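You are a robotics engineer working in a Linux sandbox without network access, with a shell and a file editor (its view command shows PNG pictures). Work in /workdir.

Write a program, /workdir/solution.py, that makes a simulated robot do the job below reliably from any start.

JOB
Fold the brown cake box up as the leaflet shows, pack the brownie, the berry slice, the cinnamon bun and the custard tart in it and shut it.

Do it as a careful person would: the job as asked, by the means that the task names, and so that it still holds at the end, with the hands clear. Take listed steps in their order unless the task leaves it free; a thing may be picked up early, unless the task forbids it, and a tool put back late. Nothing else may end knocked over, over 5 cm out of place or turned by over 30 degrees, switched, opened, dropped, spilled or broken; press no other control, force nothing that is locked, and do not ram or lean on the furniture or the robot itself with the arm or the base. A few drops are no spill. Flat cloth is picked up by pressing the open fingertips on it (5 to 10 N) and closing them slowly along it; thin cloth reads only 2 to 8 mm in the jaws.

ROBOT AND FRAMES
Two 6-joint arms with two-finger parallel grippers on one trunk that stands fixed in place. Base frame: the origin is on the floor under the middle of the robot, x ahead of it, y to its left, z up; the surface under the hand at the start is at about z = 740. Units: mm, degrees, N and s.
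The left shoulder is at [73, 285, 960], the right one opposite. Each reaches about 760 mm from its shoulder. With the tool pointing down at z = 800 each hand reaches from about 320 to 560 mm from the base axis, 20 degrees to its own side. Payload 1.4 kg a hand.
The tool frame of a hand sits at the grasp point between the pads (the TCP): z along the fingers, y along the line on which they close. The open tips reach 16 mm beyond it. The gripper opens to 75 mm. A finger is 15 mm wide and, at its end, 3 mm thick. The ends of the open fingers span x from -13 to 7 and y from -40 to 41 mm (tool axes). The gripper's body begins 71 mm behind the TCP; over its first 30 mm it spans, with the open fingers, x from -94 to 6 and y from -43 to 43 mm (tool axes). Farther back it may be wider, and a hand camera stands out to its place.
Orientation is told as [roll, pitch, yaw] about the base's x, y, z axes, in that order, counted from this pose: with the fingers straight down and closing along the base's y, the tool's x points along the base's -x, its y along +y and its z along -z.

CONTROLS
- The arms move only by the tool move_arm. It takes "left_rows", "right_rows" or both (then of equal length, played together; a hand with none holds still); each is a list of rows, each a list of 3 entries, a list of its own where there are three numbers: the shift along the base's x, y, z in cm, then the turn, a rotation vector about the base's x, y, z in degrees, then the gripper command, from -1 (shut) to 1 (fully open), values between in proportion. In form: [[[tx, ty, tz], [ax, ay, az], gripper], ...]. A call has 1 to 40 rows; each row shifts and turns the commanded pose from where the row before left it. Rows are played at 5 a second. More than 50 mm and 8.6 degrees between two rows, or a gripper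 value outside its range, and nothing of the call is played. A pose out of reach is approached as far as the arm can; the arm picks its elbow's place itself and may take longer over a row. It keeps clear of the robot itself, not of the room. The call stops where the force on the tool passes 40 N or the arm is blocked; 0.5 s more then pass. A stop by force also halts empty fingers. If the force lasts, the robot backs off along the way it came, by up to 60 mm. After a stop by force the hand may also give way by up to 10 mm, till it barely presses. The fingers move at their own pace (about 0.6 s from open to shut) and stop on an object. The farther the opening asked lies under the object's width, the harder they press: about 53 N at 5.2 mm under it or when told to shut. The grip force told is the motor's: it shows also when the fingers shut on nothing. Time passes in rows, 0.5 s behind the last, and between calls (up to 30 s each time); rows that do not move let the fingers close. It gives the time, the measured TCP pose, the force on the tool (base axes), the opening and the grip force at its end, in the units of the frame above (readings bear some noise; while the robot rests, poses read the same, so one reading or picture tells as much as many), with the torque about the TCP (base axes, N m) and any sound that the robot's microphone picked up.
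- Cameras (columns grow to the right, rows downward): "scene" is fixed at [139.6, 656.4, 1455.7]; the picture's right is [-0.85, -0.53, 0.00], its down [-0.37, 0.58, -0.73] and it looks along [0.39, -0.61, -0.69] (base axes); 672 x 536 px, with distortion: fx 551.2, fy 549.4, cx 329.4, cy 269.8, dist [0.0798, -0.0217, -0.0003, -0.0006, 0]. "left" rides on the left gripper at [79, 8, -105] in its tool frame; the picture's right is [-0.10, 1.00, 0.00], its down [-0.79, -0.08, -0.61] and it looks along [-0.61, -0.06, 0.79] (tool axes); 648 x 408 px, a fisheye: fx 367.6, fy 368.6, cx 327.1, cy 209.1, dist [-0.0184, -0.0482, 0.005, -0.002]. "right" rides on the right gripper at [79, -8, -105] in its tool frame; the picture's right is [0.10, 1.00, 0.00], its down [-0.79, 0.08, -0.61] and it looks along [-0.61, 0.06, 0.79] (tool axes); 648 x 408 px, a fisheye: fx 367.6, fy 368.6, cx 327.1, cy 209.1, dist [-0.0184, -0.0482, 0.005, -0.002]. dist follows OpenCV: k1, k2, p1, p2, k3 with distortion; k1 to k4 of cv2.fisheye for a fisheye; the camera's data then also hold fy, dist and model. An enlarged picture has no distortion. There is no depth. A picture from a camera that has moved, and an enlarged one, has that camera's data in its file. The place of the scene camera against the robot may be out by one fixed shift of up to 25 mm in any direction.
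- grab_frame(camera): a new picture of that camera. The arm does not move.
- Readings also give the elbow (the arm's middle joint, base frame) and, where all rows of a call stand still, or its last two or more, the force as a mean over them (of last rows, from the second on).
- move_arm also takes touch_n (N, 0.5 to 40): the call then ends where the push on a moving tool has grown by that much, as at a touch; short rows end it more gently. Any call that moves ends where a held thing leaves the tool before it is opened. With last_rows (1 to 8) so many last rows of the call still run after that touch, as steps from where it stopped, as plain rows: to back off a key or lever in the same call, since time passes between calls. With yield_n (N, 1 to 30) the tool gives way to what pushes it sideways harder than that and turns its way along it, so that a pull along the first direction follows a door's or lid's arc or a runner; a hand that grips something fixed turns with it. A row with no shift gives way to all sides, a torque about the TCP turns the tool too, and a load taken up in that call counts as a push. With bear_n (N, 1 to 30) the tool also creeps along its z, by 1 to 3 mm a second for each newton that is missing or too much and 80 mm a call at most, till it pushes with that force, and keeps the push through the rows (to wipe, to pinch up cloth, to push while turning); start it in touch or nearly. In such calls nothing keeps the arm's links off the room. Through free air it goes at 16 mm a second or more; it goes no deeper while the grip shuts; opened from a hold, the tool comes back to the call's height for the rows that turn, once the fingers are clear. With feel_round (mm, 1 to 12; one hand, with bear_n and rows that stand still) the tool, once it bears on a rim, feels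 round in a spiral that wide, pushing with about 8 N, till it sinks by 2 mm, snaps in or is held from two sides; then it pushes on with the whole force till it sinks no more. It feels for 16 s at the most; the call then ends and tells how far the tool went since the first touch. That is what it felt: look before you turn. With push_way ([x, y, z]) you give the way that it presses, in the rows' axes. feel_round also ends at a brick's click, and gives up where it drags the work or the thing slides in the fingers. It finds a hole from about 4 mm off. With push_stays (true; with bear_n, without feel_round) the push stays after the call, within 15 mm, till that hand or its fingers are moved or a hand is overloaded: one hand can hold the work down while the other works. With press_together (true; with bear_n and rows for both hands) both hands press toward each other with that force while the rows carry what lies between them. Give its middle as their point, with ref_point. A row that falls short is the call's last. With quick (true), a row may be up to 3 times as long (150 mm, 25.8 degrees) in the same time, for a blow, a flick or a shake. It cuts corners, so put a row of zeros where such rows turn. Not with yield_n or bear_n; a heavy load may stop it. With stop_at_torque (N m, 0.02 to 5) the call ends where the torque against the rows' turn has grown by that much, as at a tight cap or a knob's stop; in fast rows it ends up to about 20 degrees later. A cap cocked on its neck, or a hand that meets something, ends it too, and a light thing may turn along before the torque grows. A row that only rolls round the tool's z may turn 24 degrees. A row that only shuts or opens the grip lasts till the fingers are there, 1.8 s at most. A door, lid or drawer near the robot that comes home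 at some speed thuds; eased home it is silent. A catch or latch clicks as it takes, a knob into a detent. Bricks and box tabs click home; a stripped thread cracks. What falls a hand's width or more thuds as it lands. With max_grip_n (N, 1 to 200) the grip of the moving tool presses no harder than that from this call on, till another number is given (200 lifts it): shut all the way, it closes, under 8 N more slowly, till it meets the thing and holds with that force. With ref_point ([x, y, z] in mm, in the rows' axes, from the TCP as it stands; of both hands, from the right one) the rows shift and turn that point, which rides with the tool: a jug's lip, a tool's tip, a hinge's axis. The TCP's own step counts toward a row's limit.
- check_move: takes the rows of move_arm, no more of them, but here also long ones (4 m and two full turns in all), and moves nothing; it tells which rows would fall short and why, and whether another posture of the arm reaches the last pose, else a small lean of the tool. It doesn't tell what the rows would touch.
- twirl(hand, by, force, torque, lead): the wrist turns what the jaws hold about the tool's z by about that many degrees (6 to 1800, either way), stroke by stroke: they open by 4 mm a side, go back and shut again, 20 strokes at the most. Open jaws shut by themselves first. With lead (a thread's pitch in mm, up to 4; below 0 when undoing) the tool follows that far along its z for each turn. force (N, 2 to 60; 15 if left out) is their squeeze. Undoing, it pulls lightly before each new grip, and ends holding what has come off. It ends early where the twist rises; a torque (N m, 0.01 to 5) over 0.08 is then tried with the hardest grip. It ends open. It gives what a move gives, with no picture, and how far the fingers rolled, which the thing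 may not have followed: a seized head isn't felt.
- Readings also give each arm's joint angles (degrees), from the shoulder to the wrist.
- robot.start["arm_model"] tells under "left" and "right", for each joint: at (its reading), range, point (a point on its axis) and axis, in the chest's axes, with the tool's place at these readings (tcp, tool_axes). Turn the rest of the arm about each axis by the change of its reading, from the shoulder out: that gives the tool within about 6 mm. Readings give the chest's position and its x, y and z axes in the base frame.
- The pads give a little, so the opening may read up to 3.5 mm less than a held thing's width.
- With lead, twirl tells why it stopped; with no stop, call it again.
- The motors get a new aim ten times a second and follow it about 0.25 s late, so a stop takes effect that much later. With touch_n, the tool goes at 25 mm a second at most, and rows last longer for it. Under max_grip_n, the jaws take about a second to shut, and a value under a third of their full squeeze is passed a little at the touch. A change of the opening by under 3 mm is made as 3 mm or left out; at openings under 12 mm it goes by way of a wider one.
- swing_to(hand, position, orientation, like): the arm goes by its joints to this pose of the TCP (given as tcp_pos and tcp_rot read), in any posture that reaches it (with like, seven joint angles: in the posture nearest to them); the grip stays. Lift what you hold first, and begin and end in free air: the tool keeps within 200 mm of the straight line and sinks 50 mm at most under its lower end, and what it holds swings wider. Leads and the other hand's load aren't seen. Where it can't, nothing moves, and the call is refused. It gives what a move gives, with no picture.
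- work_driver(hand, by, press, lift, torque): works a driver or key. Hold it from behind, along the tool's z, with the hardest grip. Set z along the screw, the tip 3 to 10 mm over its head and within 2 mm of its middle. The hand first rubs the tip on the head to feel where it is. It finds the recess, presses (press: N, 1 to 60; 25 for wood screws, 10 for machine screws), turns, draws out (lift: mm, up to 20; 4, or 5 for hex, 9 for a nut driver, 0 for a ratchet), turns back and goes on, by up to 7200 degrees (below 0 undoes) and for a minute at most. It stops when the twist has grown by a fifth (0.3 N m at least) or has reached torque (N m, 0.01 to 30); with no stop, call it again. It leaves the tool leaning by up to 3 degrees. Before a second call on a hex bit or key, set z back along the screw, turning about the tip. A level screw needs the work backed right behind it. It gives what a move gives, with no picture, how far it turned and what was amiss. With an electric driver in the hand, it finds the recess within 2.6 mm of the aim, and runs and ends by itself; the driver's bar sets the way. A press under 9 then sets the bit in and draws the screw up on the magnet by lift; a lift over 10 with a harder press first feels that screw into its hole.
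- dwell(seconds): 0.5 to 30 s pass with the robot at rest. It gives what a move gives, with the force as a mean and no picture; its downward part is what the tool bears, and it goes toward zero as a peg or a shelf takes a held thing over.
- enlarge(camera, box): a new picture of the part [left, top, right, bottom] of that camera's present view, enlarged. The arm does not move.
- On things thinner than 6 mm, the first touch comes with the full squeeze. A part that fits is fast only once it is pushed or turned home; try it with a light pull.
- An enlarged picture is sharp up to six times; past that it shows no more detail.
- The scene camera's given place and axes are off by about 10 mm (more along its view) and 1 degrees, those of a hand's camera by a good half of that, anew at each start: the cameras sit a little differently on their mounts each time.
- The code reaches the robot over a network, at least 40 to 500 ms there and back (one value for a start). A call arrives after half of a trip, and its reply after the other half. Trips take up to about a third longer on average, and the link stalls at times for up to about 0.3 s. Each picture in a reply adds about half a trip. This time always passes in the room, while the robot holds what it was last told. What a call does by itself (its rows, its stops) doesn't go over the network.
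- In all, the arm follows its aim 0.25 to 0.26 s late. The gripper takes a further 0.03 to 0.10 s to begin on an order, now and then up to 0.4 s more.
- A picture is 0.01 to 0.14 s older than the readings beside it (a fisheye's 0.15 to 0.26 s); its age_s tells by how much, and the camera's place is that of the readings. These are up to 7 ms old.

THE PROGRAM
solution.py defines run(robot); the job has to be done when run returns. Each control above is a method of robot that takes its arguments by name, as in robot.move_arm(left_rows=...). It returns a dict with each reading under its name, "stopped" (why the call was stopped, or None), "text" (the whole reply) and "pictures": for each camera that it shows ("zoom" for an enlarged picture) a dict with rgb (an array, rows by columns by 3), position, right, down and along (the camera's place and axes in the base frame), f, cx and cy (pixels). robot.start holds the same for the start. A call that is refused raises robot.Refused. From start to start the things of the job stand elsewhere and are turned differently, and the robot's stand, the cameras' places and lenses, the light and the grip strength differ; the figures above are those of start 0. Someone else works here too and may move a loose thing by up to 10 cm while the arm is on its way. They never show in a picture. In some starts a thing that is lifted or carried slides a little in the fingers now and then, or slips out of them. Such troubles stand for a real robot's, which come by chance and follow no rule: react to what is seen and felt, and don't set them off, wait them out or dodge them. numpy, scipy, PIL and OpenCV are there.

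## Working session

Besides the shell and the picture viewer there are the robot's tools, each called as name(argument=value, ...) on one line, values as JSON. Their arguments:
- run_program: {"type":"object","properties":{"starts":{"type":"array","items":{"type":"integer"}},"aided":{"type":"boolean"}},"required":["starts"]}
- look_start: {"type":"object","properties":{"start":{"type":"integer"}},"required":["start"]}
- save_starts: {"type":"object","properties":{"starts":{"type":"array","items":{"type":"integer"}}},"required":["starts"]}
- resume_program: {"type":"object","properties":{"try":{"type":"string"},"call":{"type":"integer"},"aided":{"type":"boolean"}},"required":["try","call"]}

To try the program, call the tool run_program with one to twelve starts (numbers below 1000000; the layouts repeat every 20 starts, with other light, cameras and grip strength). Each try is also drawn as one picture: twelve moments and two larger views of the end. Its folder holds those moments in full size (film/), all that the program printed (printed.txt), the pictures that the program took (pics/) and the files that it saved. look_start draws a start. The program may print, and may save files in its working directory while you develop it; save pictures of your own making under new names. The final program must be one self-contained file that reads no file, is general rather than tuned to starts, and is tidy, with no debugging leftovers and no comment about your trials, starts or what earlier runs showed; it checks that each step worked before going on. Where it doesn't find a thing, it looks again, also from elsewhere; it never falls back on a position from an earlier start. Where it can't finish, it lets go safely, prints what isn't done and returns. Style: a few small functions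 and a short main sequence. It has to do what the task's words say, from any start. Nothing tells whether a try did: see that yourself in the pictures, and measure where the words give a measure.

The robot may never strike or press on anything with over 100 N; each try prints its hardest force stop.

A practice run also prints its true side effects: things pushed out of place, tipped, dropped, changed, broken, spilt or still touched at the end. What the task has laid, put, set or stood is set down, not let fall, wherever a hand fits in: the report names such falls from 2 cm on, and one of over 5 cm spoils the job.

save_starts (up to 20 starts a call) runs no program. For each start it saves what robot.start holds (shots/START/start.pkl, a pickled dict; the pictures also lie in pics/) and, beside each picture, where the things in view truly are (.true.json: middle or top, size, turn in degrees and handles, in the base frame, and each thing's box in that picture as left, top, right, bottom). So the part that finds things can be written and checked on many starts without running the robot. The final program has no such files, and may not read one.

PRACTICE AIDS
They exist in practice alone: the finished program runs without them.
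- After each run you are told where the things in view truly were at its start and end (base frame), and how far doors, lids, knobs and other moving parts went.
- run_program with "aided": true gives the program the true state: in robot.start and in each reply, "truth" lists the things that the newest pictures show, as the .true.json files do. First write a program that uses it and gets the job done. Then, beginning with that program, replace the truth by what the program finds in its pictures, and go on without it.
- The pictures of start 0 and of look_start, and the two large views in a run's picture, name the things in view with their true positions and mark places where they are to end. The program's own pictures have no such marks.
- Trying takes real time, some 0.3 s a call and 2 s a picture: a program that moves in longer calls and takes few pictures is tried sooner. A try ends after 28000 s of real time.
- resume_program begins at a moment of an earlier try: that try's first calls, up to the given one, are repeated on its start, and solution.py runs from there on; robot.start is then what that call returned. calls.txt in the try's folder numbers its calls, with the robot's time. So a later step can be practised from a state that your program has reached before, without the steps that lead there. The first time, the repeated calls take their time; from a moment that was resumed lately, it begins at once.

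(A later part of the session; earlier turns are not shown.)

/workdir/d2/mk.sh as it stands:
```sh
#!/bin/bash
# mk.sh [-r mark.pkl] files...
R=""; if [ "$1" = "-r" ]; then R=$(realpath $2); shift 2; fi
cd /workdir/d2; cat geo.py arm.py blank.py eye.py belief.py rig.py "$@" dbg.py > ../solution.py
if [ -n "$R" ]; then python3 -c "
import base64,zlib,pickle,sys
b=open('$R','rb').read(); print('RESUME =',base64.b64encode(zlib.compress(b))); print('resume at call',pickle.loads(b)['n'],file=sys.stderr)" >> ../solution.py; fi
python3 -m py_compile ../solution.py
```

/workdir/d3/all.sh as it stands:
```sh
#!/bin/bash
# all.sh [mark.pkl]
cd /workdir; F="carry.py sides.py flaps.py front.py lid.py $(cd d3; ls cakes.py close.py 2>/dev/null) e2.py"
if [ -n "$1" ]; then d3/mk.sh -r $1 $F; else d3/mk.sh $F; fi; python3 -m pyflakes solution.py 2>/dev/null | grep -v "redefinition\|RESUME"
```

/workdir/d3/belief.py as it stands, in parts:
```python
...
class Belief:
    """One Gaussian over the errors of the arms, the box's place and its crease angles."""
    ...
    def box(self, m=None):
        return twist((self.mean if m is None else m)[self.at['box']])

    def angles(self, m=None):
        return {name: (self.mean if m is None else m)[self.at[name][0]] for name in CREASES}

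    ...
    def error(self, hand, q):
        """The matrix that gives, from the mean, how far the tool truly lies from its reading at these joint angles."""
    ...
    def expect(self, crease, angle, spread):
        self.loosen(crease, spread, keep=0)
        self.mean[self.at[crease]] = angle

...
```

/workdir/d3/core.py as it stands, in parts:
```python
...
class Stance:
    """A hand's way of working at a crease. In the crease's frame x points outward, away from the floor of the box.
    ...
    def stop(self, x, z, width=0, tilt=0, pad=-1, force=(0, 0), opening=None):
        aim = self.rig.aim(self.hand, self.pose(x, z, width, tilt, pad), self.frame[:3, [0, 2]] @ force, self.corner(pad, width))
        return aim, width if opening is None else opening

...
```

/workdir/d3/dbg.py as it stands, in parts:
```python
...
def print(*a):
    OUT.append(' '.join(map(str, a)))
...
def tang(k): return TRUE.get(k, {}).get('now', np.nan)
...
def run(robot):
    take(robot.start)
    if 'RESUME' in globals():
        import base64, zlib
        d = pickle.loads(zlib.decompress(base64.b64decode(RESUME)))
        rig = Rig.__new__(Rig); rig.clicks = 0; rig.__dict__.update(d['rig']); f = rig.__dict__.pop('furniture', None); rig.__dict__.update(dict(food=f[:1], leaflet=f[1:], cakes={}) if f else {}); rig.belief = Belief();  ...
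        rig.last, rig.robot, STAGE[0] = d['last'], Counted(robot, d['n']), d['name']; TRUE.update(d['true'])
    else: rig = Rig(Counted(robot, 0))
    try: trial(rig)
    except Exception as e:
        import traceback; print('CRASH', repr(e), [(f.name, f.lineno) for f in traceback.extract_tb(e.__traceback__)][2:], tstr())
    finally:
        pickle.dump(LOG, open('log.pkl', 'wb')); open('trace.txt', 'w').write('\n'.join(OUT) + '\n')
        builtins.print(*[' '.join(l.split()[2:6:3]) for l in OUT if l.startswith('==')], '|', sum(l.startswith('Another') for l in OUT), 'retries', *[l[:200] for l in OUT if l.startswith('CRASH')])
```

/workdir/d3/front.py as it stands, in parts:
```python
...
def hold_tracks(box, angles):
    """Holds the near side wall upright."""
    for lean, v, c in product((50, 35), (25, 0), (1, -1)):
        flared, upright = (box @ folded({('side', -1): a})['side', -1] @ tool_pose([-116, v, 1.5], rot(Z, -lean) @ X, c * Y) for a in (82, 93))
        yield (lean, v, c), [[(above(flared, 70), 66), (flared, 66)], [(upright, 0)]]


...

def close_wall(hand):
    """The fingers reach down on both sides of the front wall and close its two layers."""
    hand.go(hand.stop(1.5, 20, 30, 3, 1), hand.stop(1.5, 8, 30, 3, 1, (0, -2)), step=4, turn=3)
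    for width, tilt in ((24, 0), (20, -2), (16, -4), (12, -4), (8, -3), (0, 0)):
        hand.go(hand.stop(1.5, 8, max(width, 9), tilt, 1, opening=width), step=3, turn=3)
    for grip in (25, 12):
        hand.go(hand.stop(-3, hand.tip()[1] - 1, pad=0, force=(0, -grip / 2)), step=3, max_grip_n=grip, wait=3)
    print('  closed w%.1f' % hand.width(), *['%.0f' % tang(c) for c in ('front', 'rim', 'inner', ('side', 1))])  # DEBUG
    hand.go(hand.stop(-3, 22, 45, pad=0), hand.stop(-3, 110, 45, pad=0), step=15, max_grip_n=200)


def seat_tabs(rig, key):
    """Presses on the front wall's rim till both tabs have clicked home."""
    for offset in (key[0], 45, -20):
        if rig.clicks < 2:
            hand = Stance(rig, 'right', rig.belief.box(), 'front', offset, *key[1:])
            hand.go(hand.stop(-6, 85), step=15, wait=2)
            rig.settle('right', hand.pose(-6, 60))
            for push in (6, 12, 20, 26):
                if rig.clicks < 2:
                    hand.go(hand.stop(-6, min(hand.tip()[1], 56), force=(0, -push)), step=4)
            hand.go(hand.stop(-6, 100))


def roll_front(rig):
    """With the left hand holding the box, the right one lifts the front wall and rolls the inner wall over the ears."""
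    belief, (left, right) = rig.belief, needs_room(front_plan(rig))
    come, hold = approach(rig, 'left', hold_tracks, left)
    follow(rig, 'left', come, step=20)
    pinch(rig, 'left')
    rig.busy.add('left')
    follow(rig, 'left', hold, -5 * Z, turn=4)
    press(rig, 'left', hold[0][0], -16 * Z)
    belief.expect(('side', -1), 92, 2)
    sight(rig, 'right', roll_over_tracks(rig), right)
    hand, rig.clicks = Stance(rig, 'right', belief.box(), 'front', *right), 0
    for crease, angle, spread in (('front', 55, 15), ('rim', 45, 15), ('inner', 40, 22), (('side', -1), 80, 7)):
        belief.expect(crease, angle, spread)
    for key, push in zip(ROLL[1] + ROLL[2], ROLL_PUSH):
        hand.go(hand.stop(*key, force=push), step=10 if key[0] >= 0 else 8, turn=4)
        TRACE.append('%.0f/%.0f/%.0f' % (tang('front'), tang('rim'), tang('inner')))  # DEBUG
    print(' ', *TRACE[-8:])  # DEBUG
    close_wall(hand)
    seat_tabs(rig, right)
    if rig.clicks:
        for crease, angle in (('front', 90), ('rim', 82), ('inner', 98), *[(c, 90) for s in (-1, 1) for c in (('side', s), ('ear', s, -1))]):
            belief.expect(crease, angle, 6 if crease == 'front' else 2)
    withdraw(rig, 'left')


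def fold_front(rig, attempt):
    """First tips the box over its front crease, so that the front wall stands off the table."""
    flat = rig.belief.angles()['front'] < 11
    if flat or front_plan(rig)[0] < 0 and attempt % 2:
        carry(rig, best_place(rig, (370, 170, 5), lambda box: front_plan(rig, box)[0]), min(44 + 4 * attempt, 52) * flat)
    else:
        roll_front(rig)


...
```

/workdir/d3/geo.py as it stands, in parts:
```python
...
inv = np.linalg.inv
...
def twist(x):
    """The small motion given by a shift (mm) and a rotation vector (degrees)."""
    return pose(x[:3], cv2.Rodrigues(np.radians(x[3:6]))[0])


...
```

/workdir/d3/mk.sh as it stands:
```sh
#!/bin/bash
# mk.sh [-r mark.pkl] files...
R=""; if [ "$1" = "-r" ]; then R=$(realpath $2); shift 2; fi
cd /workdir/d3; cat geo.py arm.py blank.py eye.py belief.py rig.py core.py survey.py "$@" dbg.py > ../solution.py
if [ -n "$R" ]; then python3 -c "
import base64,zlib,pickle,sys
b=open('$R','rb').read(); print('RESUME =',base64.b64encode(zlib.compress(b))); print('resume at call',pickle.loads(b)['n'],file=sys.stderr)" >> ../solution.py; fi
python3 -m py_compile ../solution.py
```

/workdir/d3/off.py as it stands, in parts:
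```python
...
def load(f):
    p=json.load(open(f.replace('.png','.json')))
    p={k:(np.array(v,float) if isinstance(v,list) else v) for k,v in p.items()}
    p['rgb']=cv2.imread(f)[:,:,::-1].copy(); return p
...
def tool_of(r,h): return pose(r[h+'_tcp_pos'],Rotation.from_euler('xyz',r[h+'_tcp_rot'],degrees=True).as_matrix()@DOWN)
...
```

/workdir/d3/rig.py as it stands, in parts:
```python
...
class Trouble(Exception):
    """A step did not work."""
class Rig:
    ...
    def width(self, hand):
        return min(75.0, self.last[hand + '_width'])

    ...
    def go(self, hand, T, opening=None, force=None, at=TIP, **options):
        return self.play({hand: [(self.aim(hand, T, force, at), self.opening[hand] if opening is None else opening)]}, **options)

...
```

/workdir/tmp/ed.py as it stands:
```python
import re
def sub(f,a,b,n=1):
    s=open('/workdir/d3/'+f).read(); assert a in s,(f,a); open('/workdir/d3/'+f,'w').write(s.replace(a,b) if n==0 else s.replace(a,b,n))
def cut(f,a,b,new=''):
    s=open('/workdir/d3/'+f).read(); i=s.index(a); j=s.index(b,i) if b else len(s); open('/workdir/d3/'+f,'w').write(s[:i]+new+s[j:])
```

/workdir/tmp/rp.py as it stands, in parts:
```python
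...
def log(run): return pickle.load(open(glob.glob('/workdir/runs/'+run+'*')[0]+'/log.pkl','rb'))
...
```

```bash
cd /workdir; cat > tmp/h1.py <<'E'
import os; os.environ['MODS']='geo arm blank eye belief rig core survey'
exec(open('/workdir/tmp/rp.py').read().split("if __name__")[0])
b=Belief()
for f in sorted(glob.glob('/workdir/runs/0[789]*/log.pkl')):
    out=[]
    for k,e in enumerate(pickle.load(open(f,'rb'))):
        if 'pic' in e and e['cam']=='right' and e['r']['left_width']<6 and b.angles(e['mean'])['front']<60:
            r=e['r']; q=np.delete(np.array(r['left_joint angles'],float),2); T=inv(b.box(e['mean']))@tool_of(r,'left')@twist(b.error('left',q)@e['mean'])
            out.append('%.1f/%.1f'%(b.angles(e['mean'])['side',-1],e['true']['side',-1]['now']))
            if len(out)%4==3: out.append('hand %.1f |'%(90+np.degrees(np.arctan(-T[2,1]/T[0,1]))))
    if out: print(f[14:25],*out[:12])
E
python3 tmp/h1.py
```

```text
074_start25 91.8/91.4 91.9/91.4 91.9/91.4 hand 91.9 |
075_start25 91.9/91.5 92.0/91.5
083_start40 91.7/91.0 91.8/91.0
083_start42 92.2/91.0 92.1/91.0
083_start51 92.0/91.9 92.0/91.9 80.0/91.9 hand 92.7 | 92.0/92.0 92.0/92.0 80.0/92.0 hand 92.9 | 92.0/92.0 92.0/92.0 80.0/92.0 hand 92.9 |
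083_start54 92.3/91.2 92.5/91.2
083_start57 92.6/91.6 92.6/91.6 80.0/91.7 hand 92.4 | 92.9/91.7 92.9/91.7 80.0/91.7 hand 92.1 | 91.9/91.7 91.8/91.7 80.0/91.7 hand 92.3 |
```

```bash
cd /workdir; python3 - <<'E'
exec(open('tmp/ed.py').read())
sub('front.py', "for a in (82, 93))", "for a in (82, 91))")
sub('front.py', "belief.expect(('side', -1), 92, 2)", "belief.expect(('side', -1), 90, 2)")
sub('front.py', "for offset in (key[0], 45, -20):", "for offset in (key[0], key[0] - 30):")
sub('front.py', """    hand, rig.clicks = Stance(rig, 'right', belief.box(), 'front', *right), 0
    for crease, angle, spread in (('front', 55, 15), ('rim', 45, 15), ('inner', 40, 22), (('side', -1), 80, 7)):
        belief.expect(crease, angle, spread)
""", """    hand, before = Stance(rig, 'right', belief.box(), 'front', *right), belief.angles()
    for crease, angle, spread in (('front', 55, 18), ('rim', 45, 15), ('inner', 50, 20), (('side', -1), 80, 7)):
        belief.expect(crease, angle, spread)
""")
sub('front.py', """    close_wall(hand)
    seat_tabs(rig, right)
""", """    if close_wall(hand) < 2:
        for crease in ('front', 'rim', 'inner'):
            belief.expect(crease, before[crease], 6)
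        raise Trouble('the right hand missed the front wall')
    seat_tabs(rig, right)
""")
sub('front.py', """close its two layers.\"\"\"""", """close its two layers. Gives their thickness.\"\"\"""")
sub('front.py', """    hand.go(hand.stop(-3, 22, 45, pad=0), hand.stop(-3, 110, 45, pad=0), step=15, max_grip_n=200)
""", """    thickness = hand.width()
    hand.go(hand.stop(-3, 22, 45, pad=0), hand.stop(-3, 110, 45, pad=0), step=15, max_grip_n=200)
    return thickness
""")
sub('front.py', "for c in ('front', 'rim', 'inner', ('side', 1))])", "for c in ('front', 'rim', 'inner', ('side', 1))], tang(('side', -1)))")
sub('front.py', "    if flat or front_plan", "    rig.clicks = 0\n    if flat or front_plan")
E
d3/all.sh
```

```text
(no output)
```

run_program(starts=[42,46,51,54,57,44,59,43], aided=true)

```text
start 42: the program ran to its end; ended at 1344 s after 737 calls; force stops 0; side effects: custard tart broken; picture: runs/085_start42/film.png
truly, at the start (base frame, mm): brown cake box middle [469.0, 113.0, 741.0], turned 15.0 degrees; brownie middle [667.0, -244.0, 759.0], turned 168.0 degrees; brown cake box inside top [469.0, 115.0, 743.0], turned 15.0 degrees; berry slice middle [581.0, -223.0, 759.0], turned 162.0 degrees; cinnamon bun middle [690.0, -153.0, 761.0], turned -175.0 degrees; custard tart middle [604.0, -133.0, 759.0], turned 165.0 degrees; brown cake box left front ear middle [392.0, -30.0, 741.0], turned to -0.0 degrees (shut 90.0, open 0.0); brown cake box left side middle [361.0, 84.0, 741.0], turned to 0.0 degrees (shut 90.0, open 0.0); brown cake box inner wall middle [515.0, -55.0, 741.0], turned to 0.0 degrees (shut 90.0, open 0.0); brown cake box left back ear middle [331.0, 196.0, 741.0], turned to 0.0 degrees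 (shut 90.0, open 0.0); brown cake box wall top middle [508.0, -28.0, 741.0], turned to -0.0 degrees (shut 90.0, open 0.0); brown cake box front wall middle [500.0, 0.0, 741.0], turned to -0.0 degrees (shut 90.0, open 0.0); brown cake box back wall middle [439.0, 226.0, 741.0], turned to -0.0 degrees (shut 90.0, open 0.0); serving slate middle [635.0, -188.0, 744.0], turned 165.0 degrees; brown cake box left lid wing middle [310.0, 311.0, 741.0], turned to 0.0 degrees (shut 90.0, open 0.0); brown cake box right front ear middle [608.0, 29.0, 741.0], turned to -0.0 degrees (shut 90.0, open 0.0)
truly, at the end (base frame, mm): brown cake box middle [413.0, 86.0, 741.0], turned -25.0 degrees; brownie middle [667.0, -244.0, 759.0], turned 168.0 degrees; brown cake box inside top [413.0, 88.0, 743.0], turned -25.0 degrees; berry slice middle [394.0, 132.0, 754.0], turned -115.0 degrees; cinnamon bun middle [690.0, -153.0, 761.0], turned -175.0 degrees; custard tart middle [637.0, -150.0, 755.0], turned 172.0 degrees; brown cake box wall top middle [375.0, 6.0, 793.0], turned to 80.5 degrees (shut 90.0, open 0.0); brown cake box front wall middle [373.0, 3.0, 767.0], turned to 89.5 degrees (shut 90.0, open 0.0); brown cake box inner wall middle [376.0, 10.0, 768.0], turned to 98.5 degrees (shut 90.0, open 0.0); brown cake box right side middle [491.0, 49.0, 767.0], turned to 89.1 degrees (shut 90.0, open 0.0); brown cake box right back ear middle [503.0, 142.0, 767.0], turned to 88.3 degrees (shut 90.0, open 0.0); brown cake box left side middle [334.0, 123.0, 767.0], turned to 88.9 degrees (shut 90.0, open 0.0); brown cake box left lid wing middle [414.0, 276.0, 841.0], turned to 95.8 degrees (shut 90.0, open 0.0); serving slate middle [635.0, -188.0, 744.0], turned 165.0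 degrees; brown cake box right lid wing middle [558.0, 208.0, 840.0], turned to 97.3 degrees (shut 90.0, open 0.0); brown cake box left back ear middle [397.0, 191.0, 768.0], turned to 89.9 degrees (shut 90.0, open 0.0)
truly, parts that move: brown cake box left front ear turns from 90 (shut) to 0 (open) degrees: -0 at the start, -0 to 163.9 on the way, 89.6 at the end; brown cake box left side turns from 90 (shut) to 0 (open) degrees: 0 at the start, 0 to 129.2 on the way, 88.9 at the end; brown cake box inner wall turns from 90 (shut) to 0 (open) degrees: 0 at the start, 0 to 108.4 on the way, 98.5 at the end; brown cake box left back ear turns from 90 (shut) to 0 (open) degrees: 0 at the start, 0 to 167.1 on the way, 89.9 at the end; brown cake box wall top turns from 90 (shut) to 0 (open) degrees: -0 at the start, -0 to 97.8 on the way, 80.5 at the end; brown cake box front wall turns from 90 (shut) to 0 (open) degrees: -0 at the start, -0 to 90.6 on the way, 89.5 at the end; brown cake box back wall turns from 90 (shut) to 0 (open) degrees: -0 at the start, -1.3 to 90.5 on the way, 13.8 at the end; brown cake box left lid wing turns from 90 (shut) to 0 (open) degrees: 0 at the start, 0 to 172 on the way, 95.8 at the end
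a 0s b 402s c 590s d 684s e 758s f 998s | 11 retries CRASH Trouble('could not pack the cakes') [('pack_cakes', 1677)] T[413 86 741 -25.0 ]

start 46: the program ran to its end; ended at 1641 s after 739 calls; force stops 0; side effects: none; picture: runs/085_start46/film.png
truly, at the start (base frame, mm): brown cake box middle [374.0, 293.0, 741.0], turned -22.0 degrees; brownie middle [354.0, -113.0, 759.0], turned 72.0 degrees; brown cake box inside top [375.0, 295.0, 743.0], turned -22.0 degrees; berry slice middle [384.0, -29.0, 759.0], turned 66.0 degrees; cinnamon bun middle [442.0, -145.0, 761.0], turned 89.0 degrees; custard tart middle [471.0, -62.0, 759.0], turned 69.0 degrees; brown cake box wall top middle [319.0, 158.0, 741.0], turned to -0.0 degrees (shut 90.0, open 0.0); brown cake box front wall middle [330.0, 185.0, 741.0], turned to -0.0 degrees (shut 90.0, open 0.0); brown cake box inner wall middle [309.0, 132.0, 741.0], turned to 0.0 degrees (shut 90.0, open 0.0); brown cake box left front ear middle [226.0, 227.0, 741.0], turned to -0.0 degrees (shut 90.0, open 0.0); brown cake box right front ear middle [434.0, 142.0, 741.0], turned to -0.0 degrees (shut 90.0, open 0.0); brown cake box left side middle [270.0, 336.0, 741.0], turned to 0.0 degrees (shut 90.0, open 0.0); brown cake box right side middle [478.0, 251.0, 741.0], turned to 0.0 degrees (shut 90.0, open 0.0); brown cake box back wall middle [418.0, 402.0, 741.0], turned to -0.0 degrees (shut 90.0, open 0.0); brown cake box left back ear middle [314.0, 444.0, 741.0], turned to 0.0 degrees (shut 90.0, open 0.0); serving slate middle [413.0, -87.0, 744.0], turned 69.0 degrees
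truly, at the end (base frame, mm): brown cake box back wall middle [413.0, 244.0, 767.0], turned to 87.7 degrees (shut 90.0, open 0.0); brown cake box lid middle [416.0, 159.0, 789.0], turned to 94.5 degrees (shut 90.0, open 0.0); brown cake box left lid wing middle [336.0, 154.0, 769.0], turned to 95.9 degrees (shut 90.0, open 0.0); brown cake box left side middle [330.0, 149.0, 767.0], turned to 89.7 degrees (shut 90.0, open 0.0); brown cake box right side middle [503.0, 155.0, 767.0], turned to 89.6 degrees (shut 90.0, open 0.0); brown cake box wall top middle [419.0, 63.0, 793.0], turned to 83.7 degrees (shut 90.0, open 0.0); brown cake box inner wall middle [419.0, 67.0, 768.0], turned to 95.4 degrees (shut 90.0, open 0.0); brown cake box front wall middle [419.0, 60.0, 767.0], turned to 89.5 degrees (shut 90.0, open 0.0); leaflet middle [674.0, 176.0, 873.0], turned -92.0 degrees
truly, parts that move: brown cake box wall top turns from 90 (shut) to 0 (open) degrees: -0 at the start, -0 to 98.2 on the way, 83.7 at the end; brown cake box front wall turns from 90 (shut) to 0 (open) degrees: -0 at the start, -0 to 90.7 on the way, 89.5 at the end; brown cake box inner wall turns from 90 (shut) to 0 (open) degrees: 0 at the start, 0 to 108.2 on the way, 95.4 at the end; brown cake box left front ear turns from 90 (shut) to 0 (open) degrees: -0 at the start, -0 to 162.5 on the way, 89.6 at the end; brown cake box right front ear turns from 90 (shut) to 0 (open) degrees: -0 at the start, -23.9 to 162.6 on the way, 89.6 at the end; brown cake box left side turns from 90 (shut) to 0 (open) degrees: 0 at the start, 0 to 134 on the way, 89.7 at the end; brown cake box right side turns from 90 (shut) to 0 (open) degrees: 0 at the start, 0 to 149 on the way, 89.6 at the end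; brown cake box back wall turns from 90 (shut) to 0 (open) degrees: -0 at the start, -1.2 to 90.5 on the way, 87.7 at the end
a 0s b 583s c 769s d 862s e 937s f 1292s g 1472s h 1641s | 3 retries

start 51: the program ran to its end; ended at 1393 s after 529 calls; force stops 0; side effects: none; picture: runs/085_start51/film.png
truly, at the start (base frame, mm): brown cake box middle [282.0, 141.0, 741.0], turned -10.0 degrees; brownie middle [297.0, -278.0, 759.0], turned 138.0 degrees; brown cake box inside top [282.0, 143.0, 743.0], turned -10.0 degrees; berry slice middle [234.0, -215.0, 759.0], turned 132.0 degrees; cinnamon bun middle [363.0, -211.0, 761.0], turned 155.0 degrees; custard tart middle [300.0, -150.0, 759.0], turned 135.0 degrees; serving slate middle [298.0, -213.0, 744.0], turned 135.0 degrees; brown cake box front wall middle [261.0, 25.0, 741.0], turned to -0.0 degrees (shut 90.0, open 0.0); brown cake box right front ear middle [372.0, 6.0, 741.0], turned to -0.0 degrees (shut 90.0, open 0.0); brown cake box right side middle [392.0, 121.0, 741.0], turned to 0.0 degrees (shut 90.0, open 0.0); brown cake box wall top middle [256.0, -3.0, 741.0], turned to -0.0 degrees (shut 90.0, open 0.0); brown cake box inner wall middle [251.0, -31.0, 741.0], turned to 0.0 degrees (shut 90.0, open 0.0); brown cake box left front ear middle [151.0, 45.0, 741.0], turned to -0.0 degrees (shut 90.0, open 0.0); brown cake box left side middle [171.0, 161.0, 741.0], turned to 0.0 degrees (shut 90.0, open 0.0); brown cake box back wall middle [302.0, 256.0, 741.0], turned to -0.0 degrees (shut 90.0, open 0.0); brown cake box right back ear middle [413.0, 236.0, 741.0], turned to 0.0 degrees (shut 90.0, open 0.0)
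truly, at the end (base frame, mm): brown cake box middle [375.0, 145.0, 741.0], turned 38.0 degrees; brownie middle [297.0, -278.0, 759.0], turned 138.0 degrees; brown cake box inside top [374.0, 146.0, 743.0], turned 38.0 degrees; berry slice middle [234.0, -215.0, 759.0], turned 132.0 degrees; cinnamon bun middle [363.0, -211.0, 761.0], turned 155.0 degrees; custard tart middle [300.0, -150.0, 759.0], turned 135.0 degrees; brown cake box left lid wing middle [234.0, 199.0, 862.0], turned to 101.7 degrees (shut 90.0, open 0.0); brown cake box lid flap middle [270.0, 280.0, 960.0], turned to -11.6 degrees (shut 90.0, open 0.0); brown cake box lid middle [284.0, 262.0, 855.0], turned to 46.4 degrees (shut 90.0, open 0.0); brown cake box left back ear middle [274.0, 180.0, 767.0], turned to 87.2 degrees (shut 90.0, open 0.0); brown cake box left side middle [307.0, 91.0, 767.0], turned to 89.0 degrees (shut 90.0, open 0.0); brown cake box back wall middle [306.0, 234.0, 756.0], turned to 33.8 degrees (shut 90.0, open 0.0); brown cake box right lid wing middle [364.0, 325.0, 859.0], turned to 0.1 degrees (shut 90.0, open 0.0); brown cake box right back ear middle [367.0, 250.0, 767.0], turned to 91.1 degrees (shut 90.0, open 0.0); brown cake box wall top middle [430.0, 75.0, 793.0], turned to 84.0 degrees (shut 90.0, open 0.0); brown cake box right side middle [444.0, 198.0, 767.0], turned to 89.0 degrees (shut 90.0, open 0.0)
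truly, parts that move: brown cake box front wall turns from 90 (shut) to 0 (open) degrees: -0 at the start, -0 to 90.6 on the way, 89.5 at the end; brown cake box right front ear turns from 90 (shut) to 0 (open) degrees: -0 at the start, -24 to 163.8 on the way, 89.6 at the end; brown cake box right side turns from 90 (shut) to 0 (open) degrees: 0 at the start, 0 to 148.8 on the way, 89 at the end; brown cake box wall top turns from 90 (shut) to 0 (open) degrees: -0 at the start, -0 to 97.3 on the way, 84 at the end; brown cake box inner wall turns from 90 (shut) to 0 (open) degrees: 0 at the start, 0 to 102.6 on the way, 95.2 at the end; brown cake box left front ear turns from 90 (shut) to 0 (open) degrees: -0 at the start, -0 to 164.7 on the way, 89.6 at the end; brown cake box left side turns from 90 (shut) to 0 (open) degrees: 0 at the start, 0 to 127.9 on the way, 89 at the end; brown cake box back wall turns from 90 (shut) to 0 (open) degrees: -0 at the start, -1 to 90.5 on the way, 33.8 at the end
a 0s b 492s c 736s d 848s e 936s | 7 retries CRASH Trouble('could not fold a wing in') [('fold_lid_flaps', 1512), ('until', 1049)] T[375 145 741 38.0 ]

start 54: the program ran to its end; ended at 1322 s after 594 calls; force stops 0; side effects: none; picture: runs/085_start54/film.png
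truly, at the start (base frame, mm): brown cake box middle [407.0, 114.0, 741.0], turned 32.0 degrees; brownie middle [585.0, -319.0, 759.0], turned 25.0 degrees; brown cake box inside top [406.0, 115.0, 743.0], turned 32.0 degrees; berry slice middle [667.0, -284.0, 759.0], turned 19.0 degrees; cinnamon bun middle [622.0, -405.0, 761.0], turned 42.0 degrees; custard tart middle [703.0, -370.0, 759.0], turned 22.0 degrees; brown cake box left side middle [312.0, 55.0, 741.0], turned to 0.0 degrees (shut 90.0, open 0.0); brown cake box left back ear middle [250.0, 154.0, 741.0], turned to 0.0 degrees (shut 90.0, open 0.0); brown cake box left front ear middle [374.0, -45.0, 741.0], turned to -0.0 degrees (shut 90.0, open 0.0); brown cake box back wall middle [345.0, 213.0, 741.0], turned to -0.0 degrees (shut 90.0, open 0.0); brown cake box front wall middle [469.0, 14.0, 741.0], turned to -0.0 degrees (shut 90.0, open 0.0); brown cake box wall top middle [484.0, -11.0, 741.0], turned to -0.0 degrees (shut 90.0, open 0.0); brown cake box left lid wing middle [198.0, 258.0, 741.0], turned to 0.0 degrees (shut 90.0, open 0.0); brown cake box inner wall middle [499.0, -35.0, 741.0], turned to -0.0 degrees (shut 90.0, open 0.0); brown cake box right side middle [502.0, 173.0, 741.0], turned to -0.0 degrees (shut 90.0, open 0.0); brown cake box lid middle [286.0, 309.0, 741.0], turned to -0.0 degrees (shut 90.0, open 0.0)
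truly, at the end (base frame, mm): brown cake box left back ear middle [390.0, 216.0, 767.0], turned to 89.5 degrees (shut 90.0, open 0.0); brown cake box back wall middle [444.0, 195.0, 767.0], turned to 87.7 degrees (shut 90.0, open 0.0); brown cake box left lid wing middle [335.0, 149.0, 769.0], turned to 96.6 degrees (shut 90.0, open 0.0); brown cake box left side middle [327.0, 147.0, 767.0], turned to 90.2 degrees (shut 90.0, open 0.0); brown cake box lid middle [408.0, 118.0, 789.0], turned to 94.5 degrees (shut 90.0, open 0.0); brown cake box wall top middle [368.0, 31.0, 793.0], turned to 82.9 degrees (shut 90.0, open 0.0); brown cake box right side middle [484.0, 75.0, 767.0], turned to 89.6 degrees (shut 90.0, open 0.0); brown cake box inner wall middle [370.0, 34.0, 768.0], turned to 96.2 degrees (shut 90.0, open 0.0); brown cake box front wall middle [367.0, 28.0, 767.0], turned to 89.5 degrees (shut 90.0, open 0.0); leaflet middle [723.0, 111.0, 873.0], turned -85.0 degrees
truly, parts that move: brown cake box left side turns from 90 (shut) to 0 (open) degrees: 0 at the start, 0 to 134 on the way, 90.2 at the end; brown cake box left back ear turns from 90 (shut) to 0 (open) degrees: 0 at the start, 0 to 165.1 on the way, 89.5 at the end; brown cake box left front ear turns from 90 (shut) to 0 (open) degrees: -0 at the start, -0 to 162.4 on the way, 89.6 at the end; brown cake box back wall turns from 90 (shut) to 0 (open) degrees: -0 at the start, -2 to 90.5 on the way, 87.7 at the end; brown cake box front wall turns from 90 (shut) to 0 (open) degrees: -0 at the start, -0 to 90.7 on the way, 89.5 at the end; brown cake box wall top turns from 90 (shut) to 0 (open) degrees: -0 at the start, -0 to 98.3 on the way, 82.9 at the end; brown cake box left lid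 wing turns from 90 (shut) to 0 (open) degrees: 0 at the start, 0 to 172 on the way, 96.6 at the end; brown cake box inner wall turns from 90 (shut) to 0 (open) degrees: -0 at the start, -0 to 108.8 on the way, 96.2 at the end
a 0s b 370s c 595s d 701s e 780s f 1006s g 1247s h 1322s | 1 retries

start 57: the program ran to its end; ended at 1612 s after 643 calls; force stops 0; side effects: none; picture: runs/085_start57/film.png
truly, at the start (base frame, mm): brown cake box middle [431.0, 277.0, 741.0], turned -25.0 degrees; brownie middle [533.0, -55.0, 759.0], turned -95.0 degrees; brown cake box inside top [432.0, 279.0, 743.0], turned -25.0 degrees; berry slice middle [521.0, -144.0, 759.0], turned -101.0 degrees; cinnamon bun middle [440.0, -43.0, 761.0], turned -78.0 degrees; custard tart middle [429.0, -130.0, 759.0], turned -98.0 degrees; brown cake box left front ear middle [281.0, 217.0, 741.0], turned to -0.0 degrees (shut 90.0, open 0.0); brown cake box wall top middle [371.0, 144.0, 741.0], turned to -0.0 degrees (shut 90.0, open 0.0); brown cake box inner wall middle [359.0, 118.0, 741.0], turned to 0.0 degrees (shut 90.0, open 0.0); brown cake box front wall middle [383.0, 171.0, 741.0], turned to -0.0 degrees (shut 90.0, open 0.0); brown cake box left side middle [329.0, 324.0, 741.0], turned to 0.0 degrees (shut 90.0, open 0.0); brown cake box right front ear middle [485.0, 124.0, 741.0], turned to -0.0 degrees (shut 90.0, open 0.0); brown cake box right side middle [533.0, 231.0, 741.0], turned to 0.0 degrees (shut 90.0, open 0.0); brown cake box left back ear middle [378.0, 430.0, 741.0], turned to 0.0 degrees (shut 90.0, open 0.0); brown cake box back wall middle [480.0, 384.0, 741.0], turned to -0.0 degrees (shut 90.0, open 0.0); brown cake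 box right back ear middle [582.0, 337.0, 741.0], turned to 0.0 degrees (shut 90.0, open 0.0)
truly, at the end (base frame, mm): brown cake box left back ear middle [368.0, 241.0, 767.0], turned to 89.5 degrees (shut 90.0, open 0.0); brown cake box back wall middle [422.0, 219.0, 767.0], turned to 87.7 degrees (shut 90.0, open 0.0); brown cake box lid middle [383.0, 142.0, 789.0], turned to 94.5 degrees (shut 90.0, open 0.0); brown cake box left lid wing middle [311.0, 176.0, 769.0], turned to 97.0 degrees (shut 90.0, open 0.0); brown cake box left side middle [303.0, 175.0, 767.0], turned to 89.6 degrees (shut 90.0, open 0.0); brown cake box right side middle [457.0, 97.0, 767.0], turned to 89.6 degrees (shut 90.0, open 0.0); brown cake box wall top middle [340.0, 57.0, 793.0], turned to 80.2 degrees (shut 90.0, open 0.0); brown cake box inner wall middle [342.0, 61.0, 769.0], turned to 98.9 degrees (shut 90.0, open 0.0); brown cake box front wall middle [338.0, 54.0, 767.0], turned to 89.5 degrees (shut 90.0, open 0.0); leaflet middle [750.0, 253.0, 873.0], turned -101.0 degrees; serving slate middle [476.0, -101.0, 744.0], turned -94.0 degrees
truly, parts that move: brown cake box left front ear turns from 90 (shut) to 0 (open) degrees: -0 at the start, -0 to 163.7 on the way, 89.6 at the end; brown cake box wall top turns from 90 (shut) to 0 (open) degrees: -0 at the start, -0 to 98 on the way, 80.2 at the end; brown cake box inner wall turns from 90 (shut) to 0 (open) degrees: 0 at the start, 0 to 108.2 on the way, 98.9 at the end; brown cake box front wall turns from 90 (shut) to 0 (open) degrees: -0 at the start, -0 to 90.6 on the way, 89.5 at the end; brown cake box left side turns from 90 (shut) to 0 (open) degrees: 0 at the start, 0 to 134.1 on the way, 89.6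 at the end; brown cake box right front ear turns from 90 (shut) to 0 (open) degrees: -0 at the start, -25.2 to 164.2 on the way, 89.6 at the end; brown cake box right side turns from 90 (shut) to 0 (open) degrees: 0 at the start, 0 to 149.1 on the way, 89.6 at the end; brown cake box left back ear turns from 90 (shut) to 0 (open) degrees: 0 at the start, 0 to 163.5 on the way, 89.5 at the end
a 0s b 520s c 681s d 780s e 916s f 1107s g 1311s h 1611s | 6 retries

start 44: the program ran to its end; ended at 1388 s after 694 calls; force stops 0; side effects: none; picture: runs/085_start44/film.png
truly, at the start (base frame, mm): brown cake box middle [300.0, 149.0, 741.0], turned 22.0 degrees; brownie middle [419.0, -92.0, 759.0], turned -3.0 degrees; brown cake box inside top [299.0, 151.0, 743.0], turned 22.0 degrees; berry slice middle [508.0, -101.0, 759.0], turned -9.0 degrees; cinnamon bun middle [410.0, -186.0, 761.0], turned 14.0 degrees; custard tart middle [498.0, -193.0, 759.0], turned -6.0 degrees; brown cake box front wall middle [344.0, 40.0, 741.0], turned to -0.0 degrees (shut 90.0, open 0.0); brown cake box wall top middle [354.0, 13.0, 741.0], turned to -0.0 degrees (shut 90.0, open 0.0); brown cake box left side middle [196.0, 107.0, 741.0], turned to 0.0 degrees (shut 90.0, open 0.0); brown cake box left front ear middle [240.0, -2.0, 741.0], turned to -0.0 degrees (shut 90.0, open 0.0); brown cake box inner wall middle [365.0, -13.0, 741.0], turned to -0.0 degrees (shut 90.0, open 0.0); serving slate middle [459.0, -143.0, 744.0], turned -6.0 degrees; brown cake box right side middle [404.0, 191.0, 741.0], turned to 0.0 degrees (shut 90.0, open 0.0); brown cake box right front ear middle [448.0, 81.0, 741.0], turned to -0.0 degrees (shut 90.0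, open 0.0); brown cake box back wall middle [257.0, 258.0, 741.0], turned to -0.0 degrees (shut 90.0, open 0.0); brown cake box left back ear middle [153.0, 216.0, 741.0], turned to 0.0 degrees (shut 90.0, open 0.0)
truly, at the end (base frame, mm): brown cake box back wall middle [367.0, 221.0, 767.0], turned to 87.7 degrees (shut 90.0, open 0.0); brown cake box left lid wing middle [307.0, 118.0, 769.0], turned to 96.8 degrees (shut 90.0, open 0.0); brown cake box left side middle [301.0, 113.0, 767.0], turned to 89.7 degrees (shut 90.0, open 0.0); brown cake box lid middle [384.0, 137.0, 789.0], turned to 94.5 degrees (shut 90.0, open 0.0); brown cake box wall top middle [403.0, 43.0, 793.0], turned to 82.3 degrees (shut 90.0, open 0.0); brown cake box right side middle [471.0, 147.0, 767.0], turned to 89.6 degrees (shut 90.0, open 0.0); brown cake box inner wall middle [403.0, 47.0, 768.0], turned to 96.9 degrees (shut 90.0, open 0.0); brown cake box front wall middle [404.0, 40.0, 767.0], turned to 89.5 degrees (shut 90.0, open 0.0); leaflet middle [643.0, 335.0, 873.0], turned -83.0 degrees
truly, parts that move: brown cake box front wall turns from 90 (shut) to 0 (open) degrees: -0 at the start, -0 to 90.6 on the way, 89.5 at the end; brown cake box wall top turns from 90 (shut) to 0 (open) degrees: -0 at the start, -0 to 98.4 on the way, 82.3 at the end; brown cake box left side turns from 90 (shut) to 0 (open) degrees: 0 at the start, 0 to 134.3 on the way, 89.7 at the end; brown cake box left front ear turns from 90 (shut) to 0 (open) degrees: -0 at the start, -0.3 to 166.2 on the way, 89.6 at the end; brown cake box inner wall turns from 90 (shut) to 0 (open) degrees: -0 at the start, -0 to 109.3 on the way, 96.9 at the end; brown cake box right side turns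 from 90 (shut) to 0 (open) degrees: 0 at the start, 0 to 149 on the way, 89.6 at the end; brown cake box right front ear turns from 90 (shut) to 0 (open) degrees: -0 at the start, -24.5 to 162 on the way, 89.6 at the end; brown cake box back wall turns from 90 (shut) to 0 (open) degrees: -0 at the start, -2.4 to 90.5 on the way, 87.7 at the end
a 0s b 442s c 746s d 840s e 913s f 1130s g 1304s h 1388s | 1 retries

start 59: the program ran to its end; ended at 1307 s after 621 calls; force stops 0; side effects: none; picture: runs/085_start59/film.png
truly, at the start (base frame, mm): brown cake box middle [423.0, 152.0, 741.0], turned 28.0 degrees; brownie middle [651.0, -125.0, 759.0], turned -81.0 degrees; brown cake box inside top [422.0, 153.0, 743.0], turned 28.0 degrees; berry slice middle [662.0, -214.0, 759.0], turned -87.0 degrees; cinnamon bun middle [558.0, -136.0, 761.0], turned -64.0 degrees; custard tart middle [569.0, -224.0, 759.0], turned -84.0 degrees; brown cake box left side middle [324.0, 99.0, 741.0], turned to 0.0 degrees (shut 90.0, open 0.0); brown cake box left back ear middle [269.0, 202.0, 741.0], turned to 0.0 degrees (shut 90.0, open 0.0); brown cake box left front ear middle [379.0, -5.0, 741.0], turned to -0.0 degrees (shut 90.0, open 0.0); brown cake box back wall middle [368.0, 255.0, 741.0], turned to -0.0 degrees (shut 90.0, open 0.0); brown cake box front wall middle [478.0, 48.0, 741.0], turned to -0.0 degrees (shut 90.0, open 0.0); brown cake box wall top middle [491.0, 23.0, 741.0], turned to -0.0 degrees (shut 90.0, open 0.0); brown cake box inner wall middle [504.0, -3.0, 741.0], turned to -0.0 degrees (shut 90.0, open 0.0); brown cake box right side middle [522.0, 204.0, 741.0], turned to -0.0 degrees (shut 90.0, open 0.0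); brown cake box left lid wing middle [224.0, 310.0, 741.0], turned to 0.0 degrees (shut 90.0, open 0.0); brown cake box right back ear middle [467.0, 307.0, 741.0], turned to 0.0 degrees (shut 90.0, open 0.0)
truly, at the end (base frame, mm): brown cake box left back ear middle [405.0, 192.0, 767.0], turned to 89.5 degrees (shut 90.0, open 0.0); brown cake box back wall middle [459.0, 171.0, 767.0], turned to 87.7 degrees (shut 90.0, open 0.0); brown cake box left lid wing middle [349.0, 125.0, 769.0], turned to 96.4 degrees (shut 90.0, open 0.0); brown cake box left side middle [341.0, 124.0, 767.0], turned to 89.6 degrees (shut 90.0, open 0.0); brown cake box lid middle [423.0, 93.0, 789.0], turned to 94.5 degrees (shut 90.0, open 0.0); brown cake box wall top middle [382.0, 7.0, 793.0], turned to 84.3 degrees (shut 90.0, open 0.0); brown cake box right lid wing middle [493.0, 57.0, 769.0], turned to 97.0 degrees (shut 90.0, open 0.0); brown cake box right side middle [498.0, 50.0, 767.0], turned to 89.6 degrees (shut 90.0, open 0.0); brown cake box inner wall middle [383.0, 10.0, 768.0], turned to 94.8 degrees (shut 90.0, open 0.0); brown cake box front wall middle [380.0, 4.0, 767.0], turned to 89.5 degrees (shut 90.0, open 0.0); leaflet middle [771.0, 167.0, 873.0], turned -85.0 degrees
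truly, parts that move: brown cake box left side turns from 90 (shut) to 0 (open) degrees: 0 at the start, 0 to 131.5 on the way, 89.6 at the end; brown cake box left back ear turns from 90 (shut) to 0 (open) degrees: 0 at the start, 0 to 163 on the way, 89.5 at the end; brown cake box left front ear turns from 90 (shut) to 0 (open) degrees: -0 at the start, -0 to 163.1 on the way, 89.6 at the end; brown cake box back wall turns from 90 (shut) to 0 (open) degrees: -0 at the start, -2 to 90.5 on the way, 87.7 at the end; brown cake box front wall turns from 90 (shut) to 0 (open) degrees: -0 at the start, -0 to 90.6 on the way, 89.5 at the end; brown cake box wall top turns from 90 (shut) to 0 (open) degrees: -0 at the start, -0 to 98.2 on the way, 84.3 at the end; brown cake box inner wall turns from 90 (shut) to 0 (open) degrees: -0 at the start, -0 to 108.5 on the way, 94.8 at the end; brown cake box right side turns from 90 (shut) to 0 (open) degrees: -0 at the start, -0 to 149.4 on the way, 89.6 at the end
a 0s b 392s c 619s d 715s e 790s f 1059s g 1234s h 1307s | 1 retries

start 43: the program ran to its end; ended at 1101 s after 388 calls; force stops 0; side effects: none; picture: runs/085_start43/film.png
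truly, at the start (base frame, mm): brown cake box middle [283.0, -35.0, 741.0], turned -13.0 degrees; brownie middle [447.0, -247.0, 759.0], turned -48.0 degrees; brown cake box inside top [284.0, -34.0, 743.0], turned -13.0 degrees; berry slice middle [503.0, -316.0, 759.0], turned -54.0 degrees; cinnamon bun middle [374.0, -307.0, 761.0], turned -31.0 degrees; custard tart middle [430.0, -374.0, 759.0], turned -51.0 degrees; brown cake box left side middle [174.0, -11.0, 741.0], turned to 0.0 degrees (shut 90.0, open 0.0); brown cake box back wall middle [309.0, 79.0, 741.0], turned to -0.0 degrees (shut 90.0, open 0.0); brown cake box front wall middle [258.0, -150.0, 741.0], turned to -0.0 degrees (shut 90.0, open 0.0); brown cake box right side middle [393.0, -60.0, 741.0], turned to 0.0 degrees (shut 90.0, open 0.0); brown cake box wall top middle [251.0, -178.0, 741.0], turned to -0.0 degrees (shut 90.0, open 0.0); brown cake box left back ear middle [200.0, 103.0, 741.0], turned to 0.0 degrees (shut 90.0, open 0.0); brown cake box left front ear middle [148.0, -125.0, 741.0], turned to -0.0 degrees (shut 90.0, open 0.0); brown cake box right back ear middle [418.0, 54.0, 741.0], turned to 0.0 degrees (shut 90.0, open 0.0); brown cake box right front ear middle [367.0, -174.0, 741.0], turned to -0.0 degrees (shut 90.0, open 0.0); brown cake box inner wall middle [245.0, -206.0, 741.0], turned to 0.0 degrees (shut 90.0, open 0.0)
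truly, at the end (base frame, mm): brown cake box middle [478.0, 168.0, 763.0], turned 38.0 degrees; brownie middle [447.0, -247.0, 759.0], turned -48.0 degrees; brown cake box inside top [477.0, 169.0, 764.0], turned 38.0 degrees; berry slice middle [503.0, -316.0, 759.0], turned -54.0 degrees; cinnamon bun middle [374.0, -307.0, 761.0], turned -31.0 degrees; custard tart middle [430.0, -374.0, 759.0], turned -51.0 degrees; brown cake box lid flap middle [324.0, 362.0, 913.0], turned to 0.3 degrees (shut 90.0, open 0.0); serving slate middle [439.0, -311.0, 744.0], turned -51.0 degrees; brown cake box right lid wing middle [440.0, 379.0, 826.0], turned to 0.1 degrees (shut 90.0, open 0.0); brown cake box lid middle [362.0, 315.0, 823.0], turned to 44.6 degrees (shut 90.0, open 0.0); brown cake box left lid wing middle [280.0, 253.0, 826.0], turned to 0.1 degrees (shut 90.0, open 0.0); brown cake box back wall middle [407.0, 257.0, 747.0], turned to 24.8 degrees (shut 90.0, open 0.0); brown cake box right back ear middle [467.0, 276.0, 767.0], turned to 90.1 degrees (shut 90.0, open 0.0); brown cake box left back ear middle [374.0, 205.0, 767.0], turned to 85.9 degrees (shut 90.0, open 0.0); brown cake box wall top middle [524.0, 109.0, 833.0], turned to 82.0 degrees (shut 90.0, open 0.0); brown cake box front wall middle [530.0, 102.0, 809.0], turned to 89.5 degrees (shut 90.0, open 0.0)
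truly, parts that move: brown cake box left side turns from 90 (shut) to 0 (open) degrees: 0 at the start, 0 to 131.4 on the way, 89.9 at the end; brown cake box back wall turns from 90 (shut) to 0 (open) degrees: -0 at the start, -1.2 to 90.5 on the way, 24.8 at the end; brown cake box front wall turns from 90 (shut) to 0 (open) degrees: -0 at the start, -0 to 90.6 on the way, 89.5 at the end; brown cake box right side turns from 90 (shut) to 0 (open) degrees: 0 at the start, 0 to 149.9 on the way, 89.1 at the end; brown cake box wall top turns from 90 (shut) to 0 (open) degrees: -0 at the start, -0 to 98.2 on the way, 82 at the end; brown cake box left back ear turns from 90 (shut) to 0 (open) degrees: 0 at the start, 0 to 163.4 on the way, 85.9 at the end; brown cake box left front ear turns from 90 (shut) to 0 (open) degrees: -0 at the start, -0 to 163.2 on the way, 89.6 at the end; brown cake box right back ear turns from 90 (shut) to 0 (open) degrees: 0 at the start, -27.5 to 162.8 on the way, 90.1 at the end
a 0s b 457s c 683s d 790s e 875s | 1 retries CRASH Trouble('the box is lost') [('fold_lid_flaps', 1512), ('until', 1047), ('inspect', 1028)] T[478 168 763 38.0 tilt13 ]
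```

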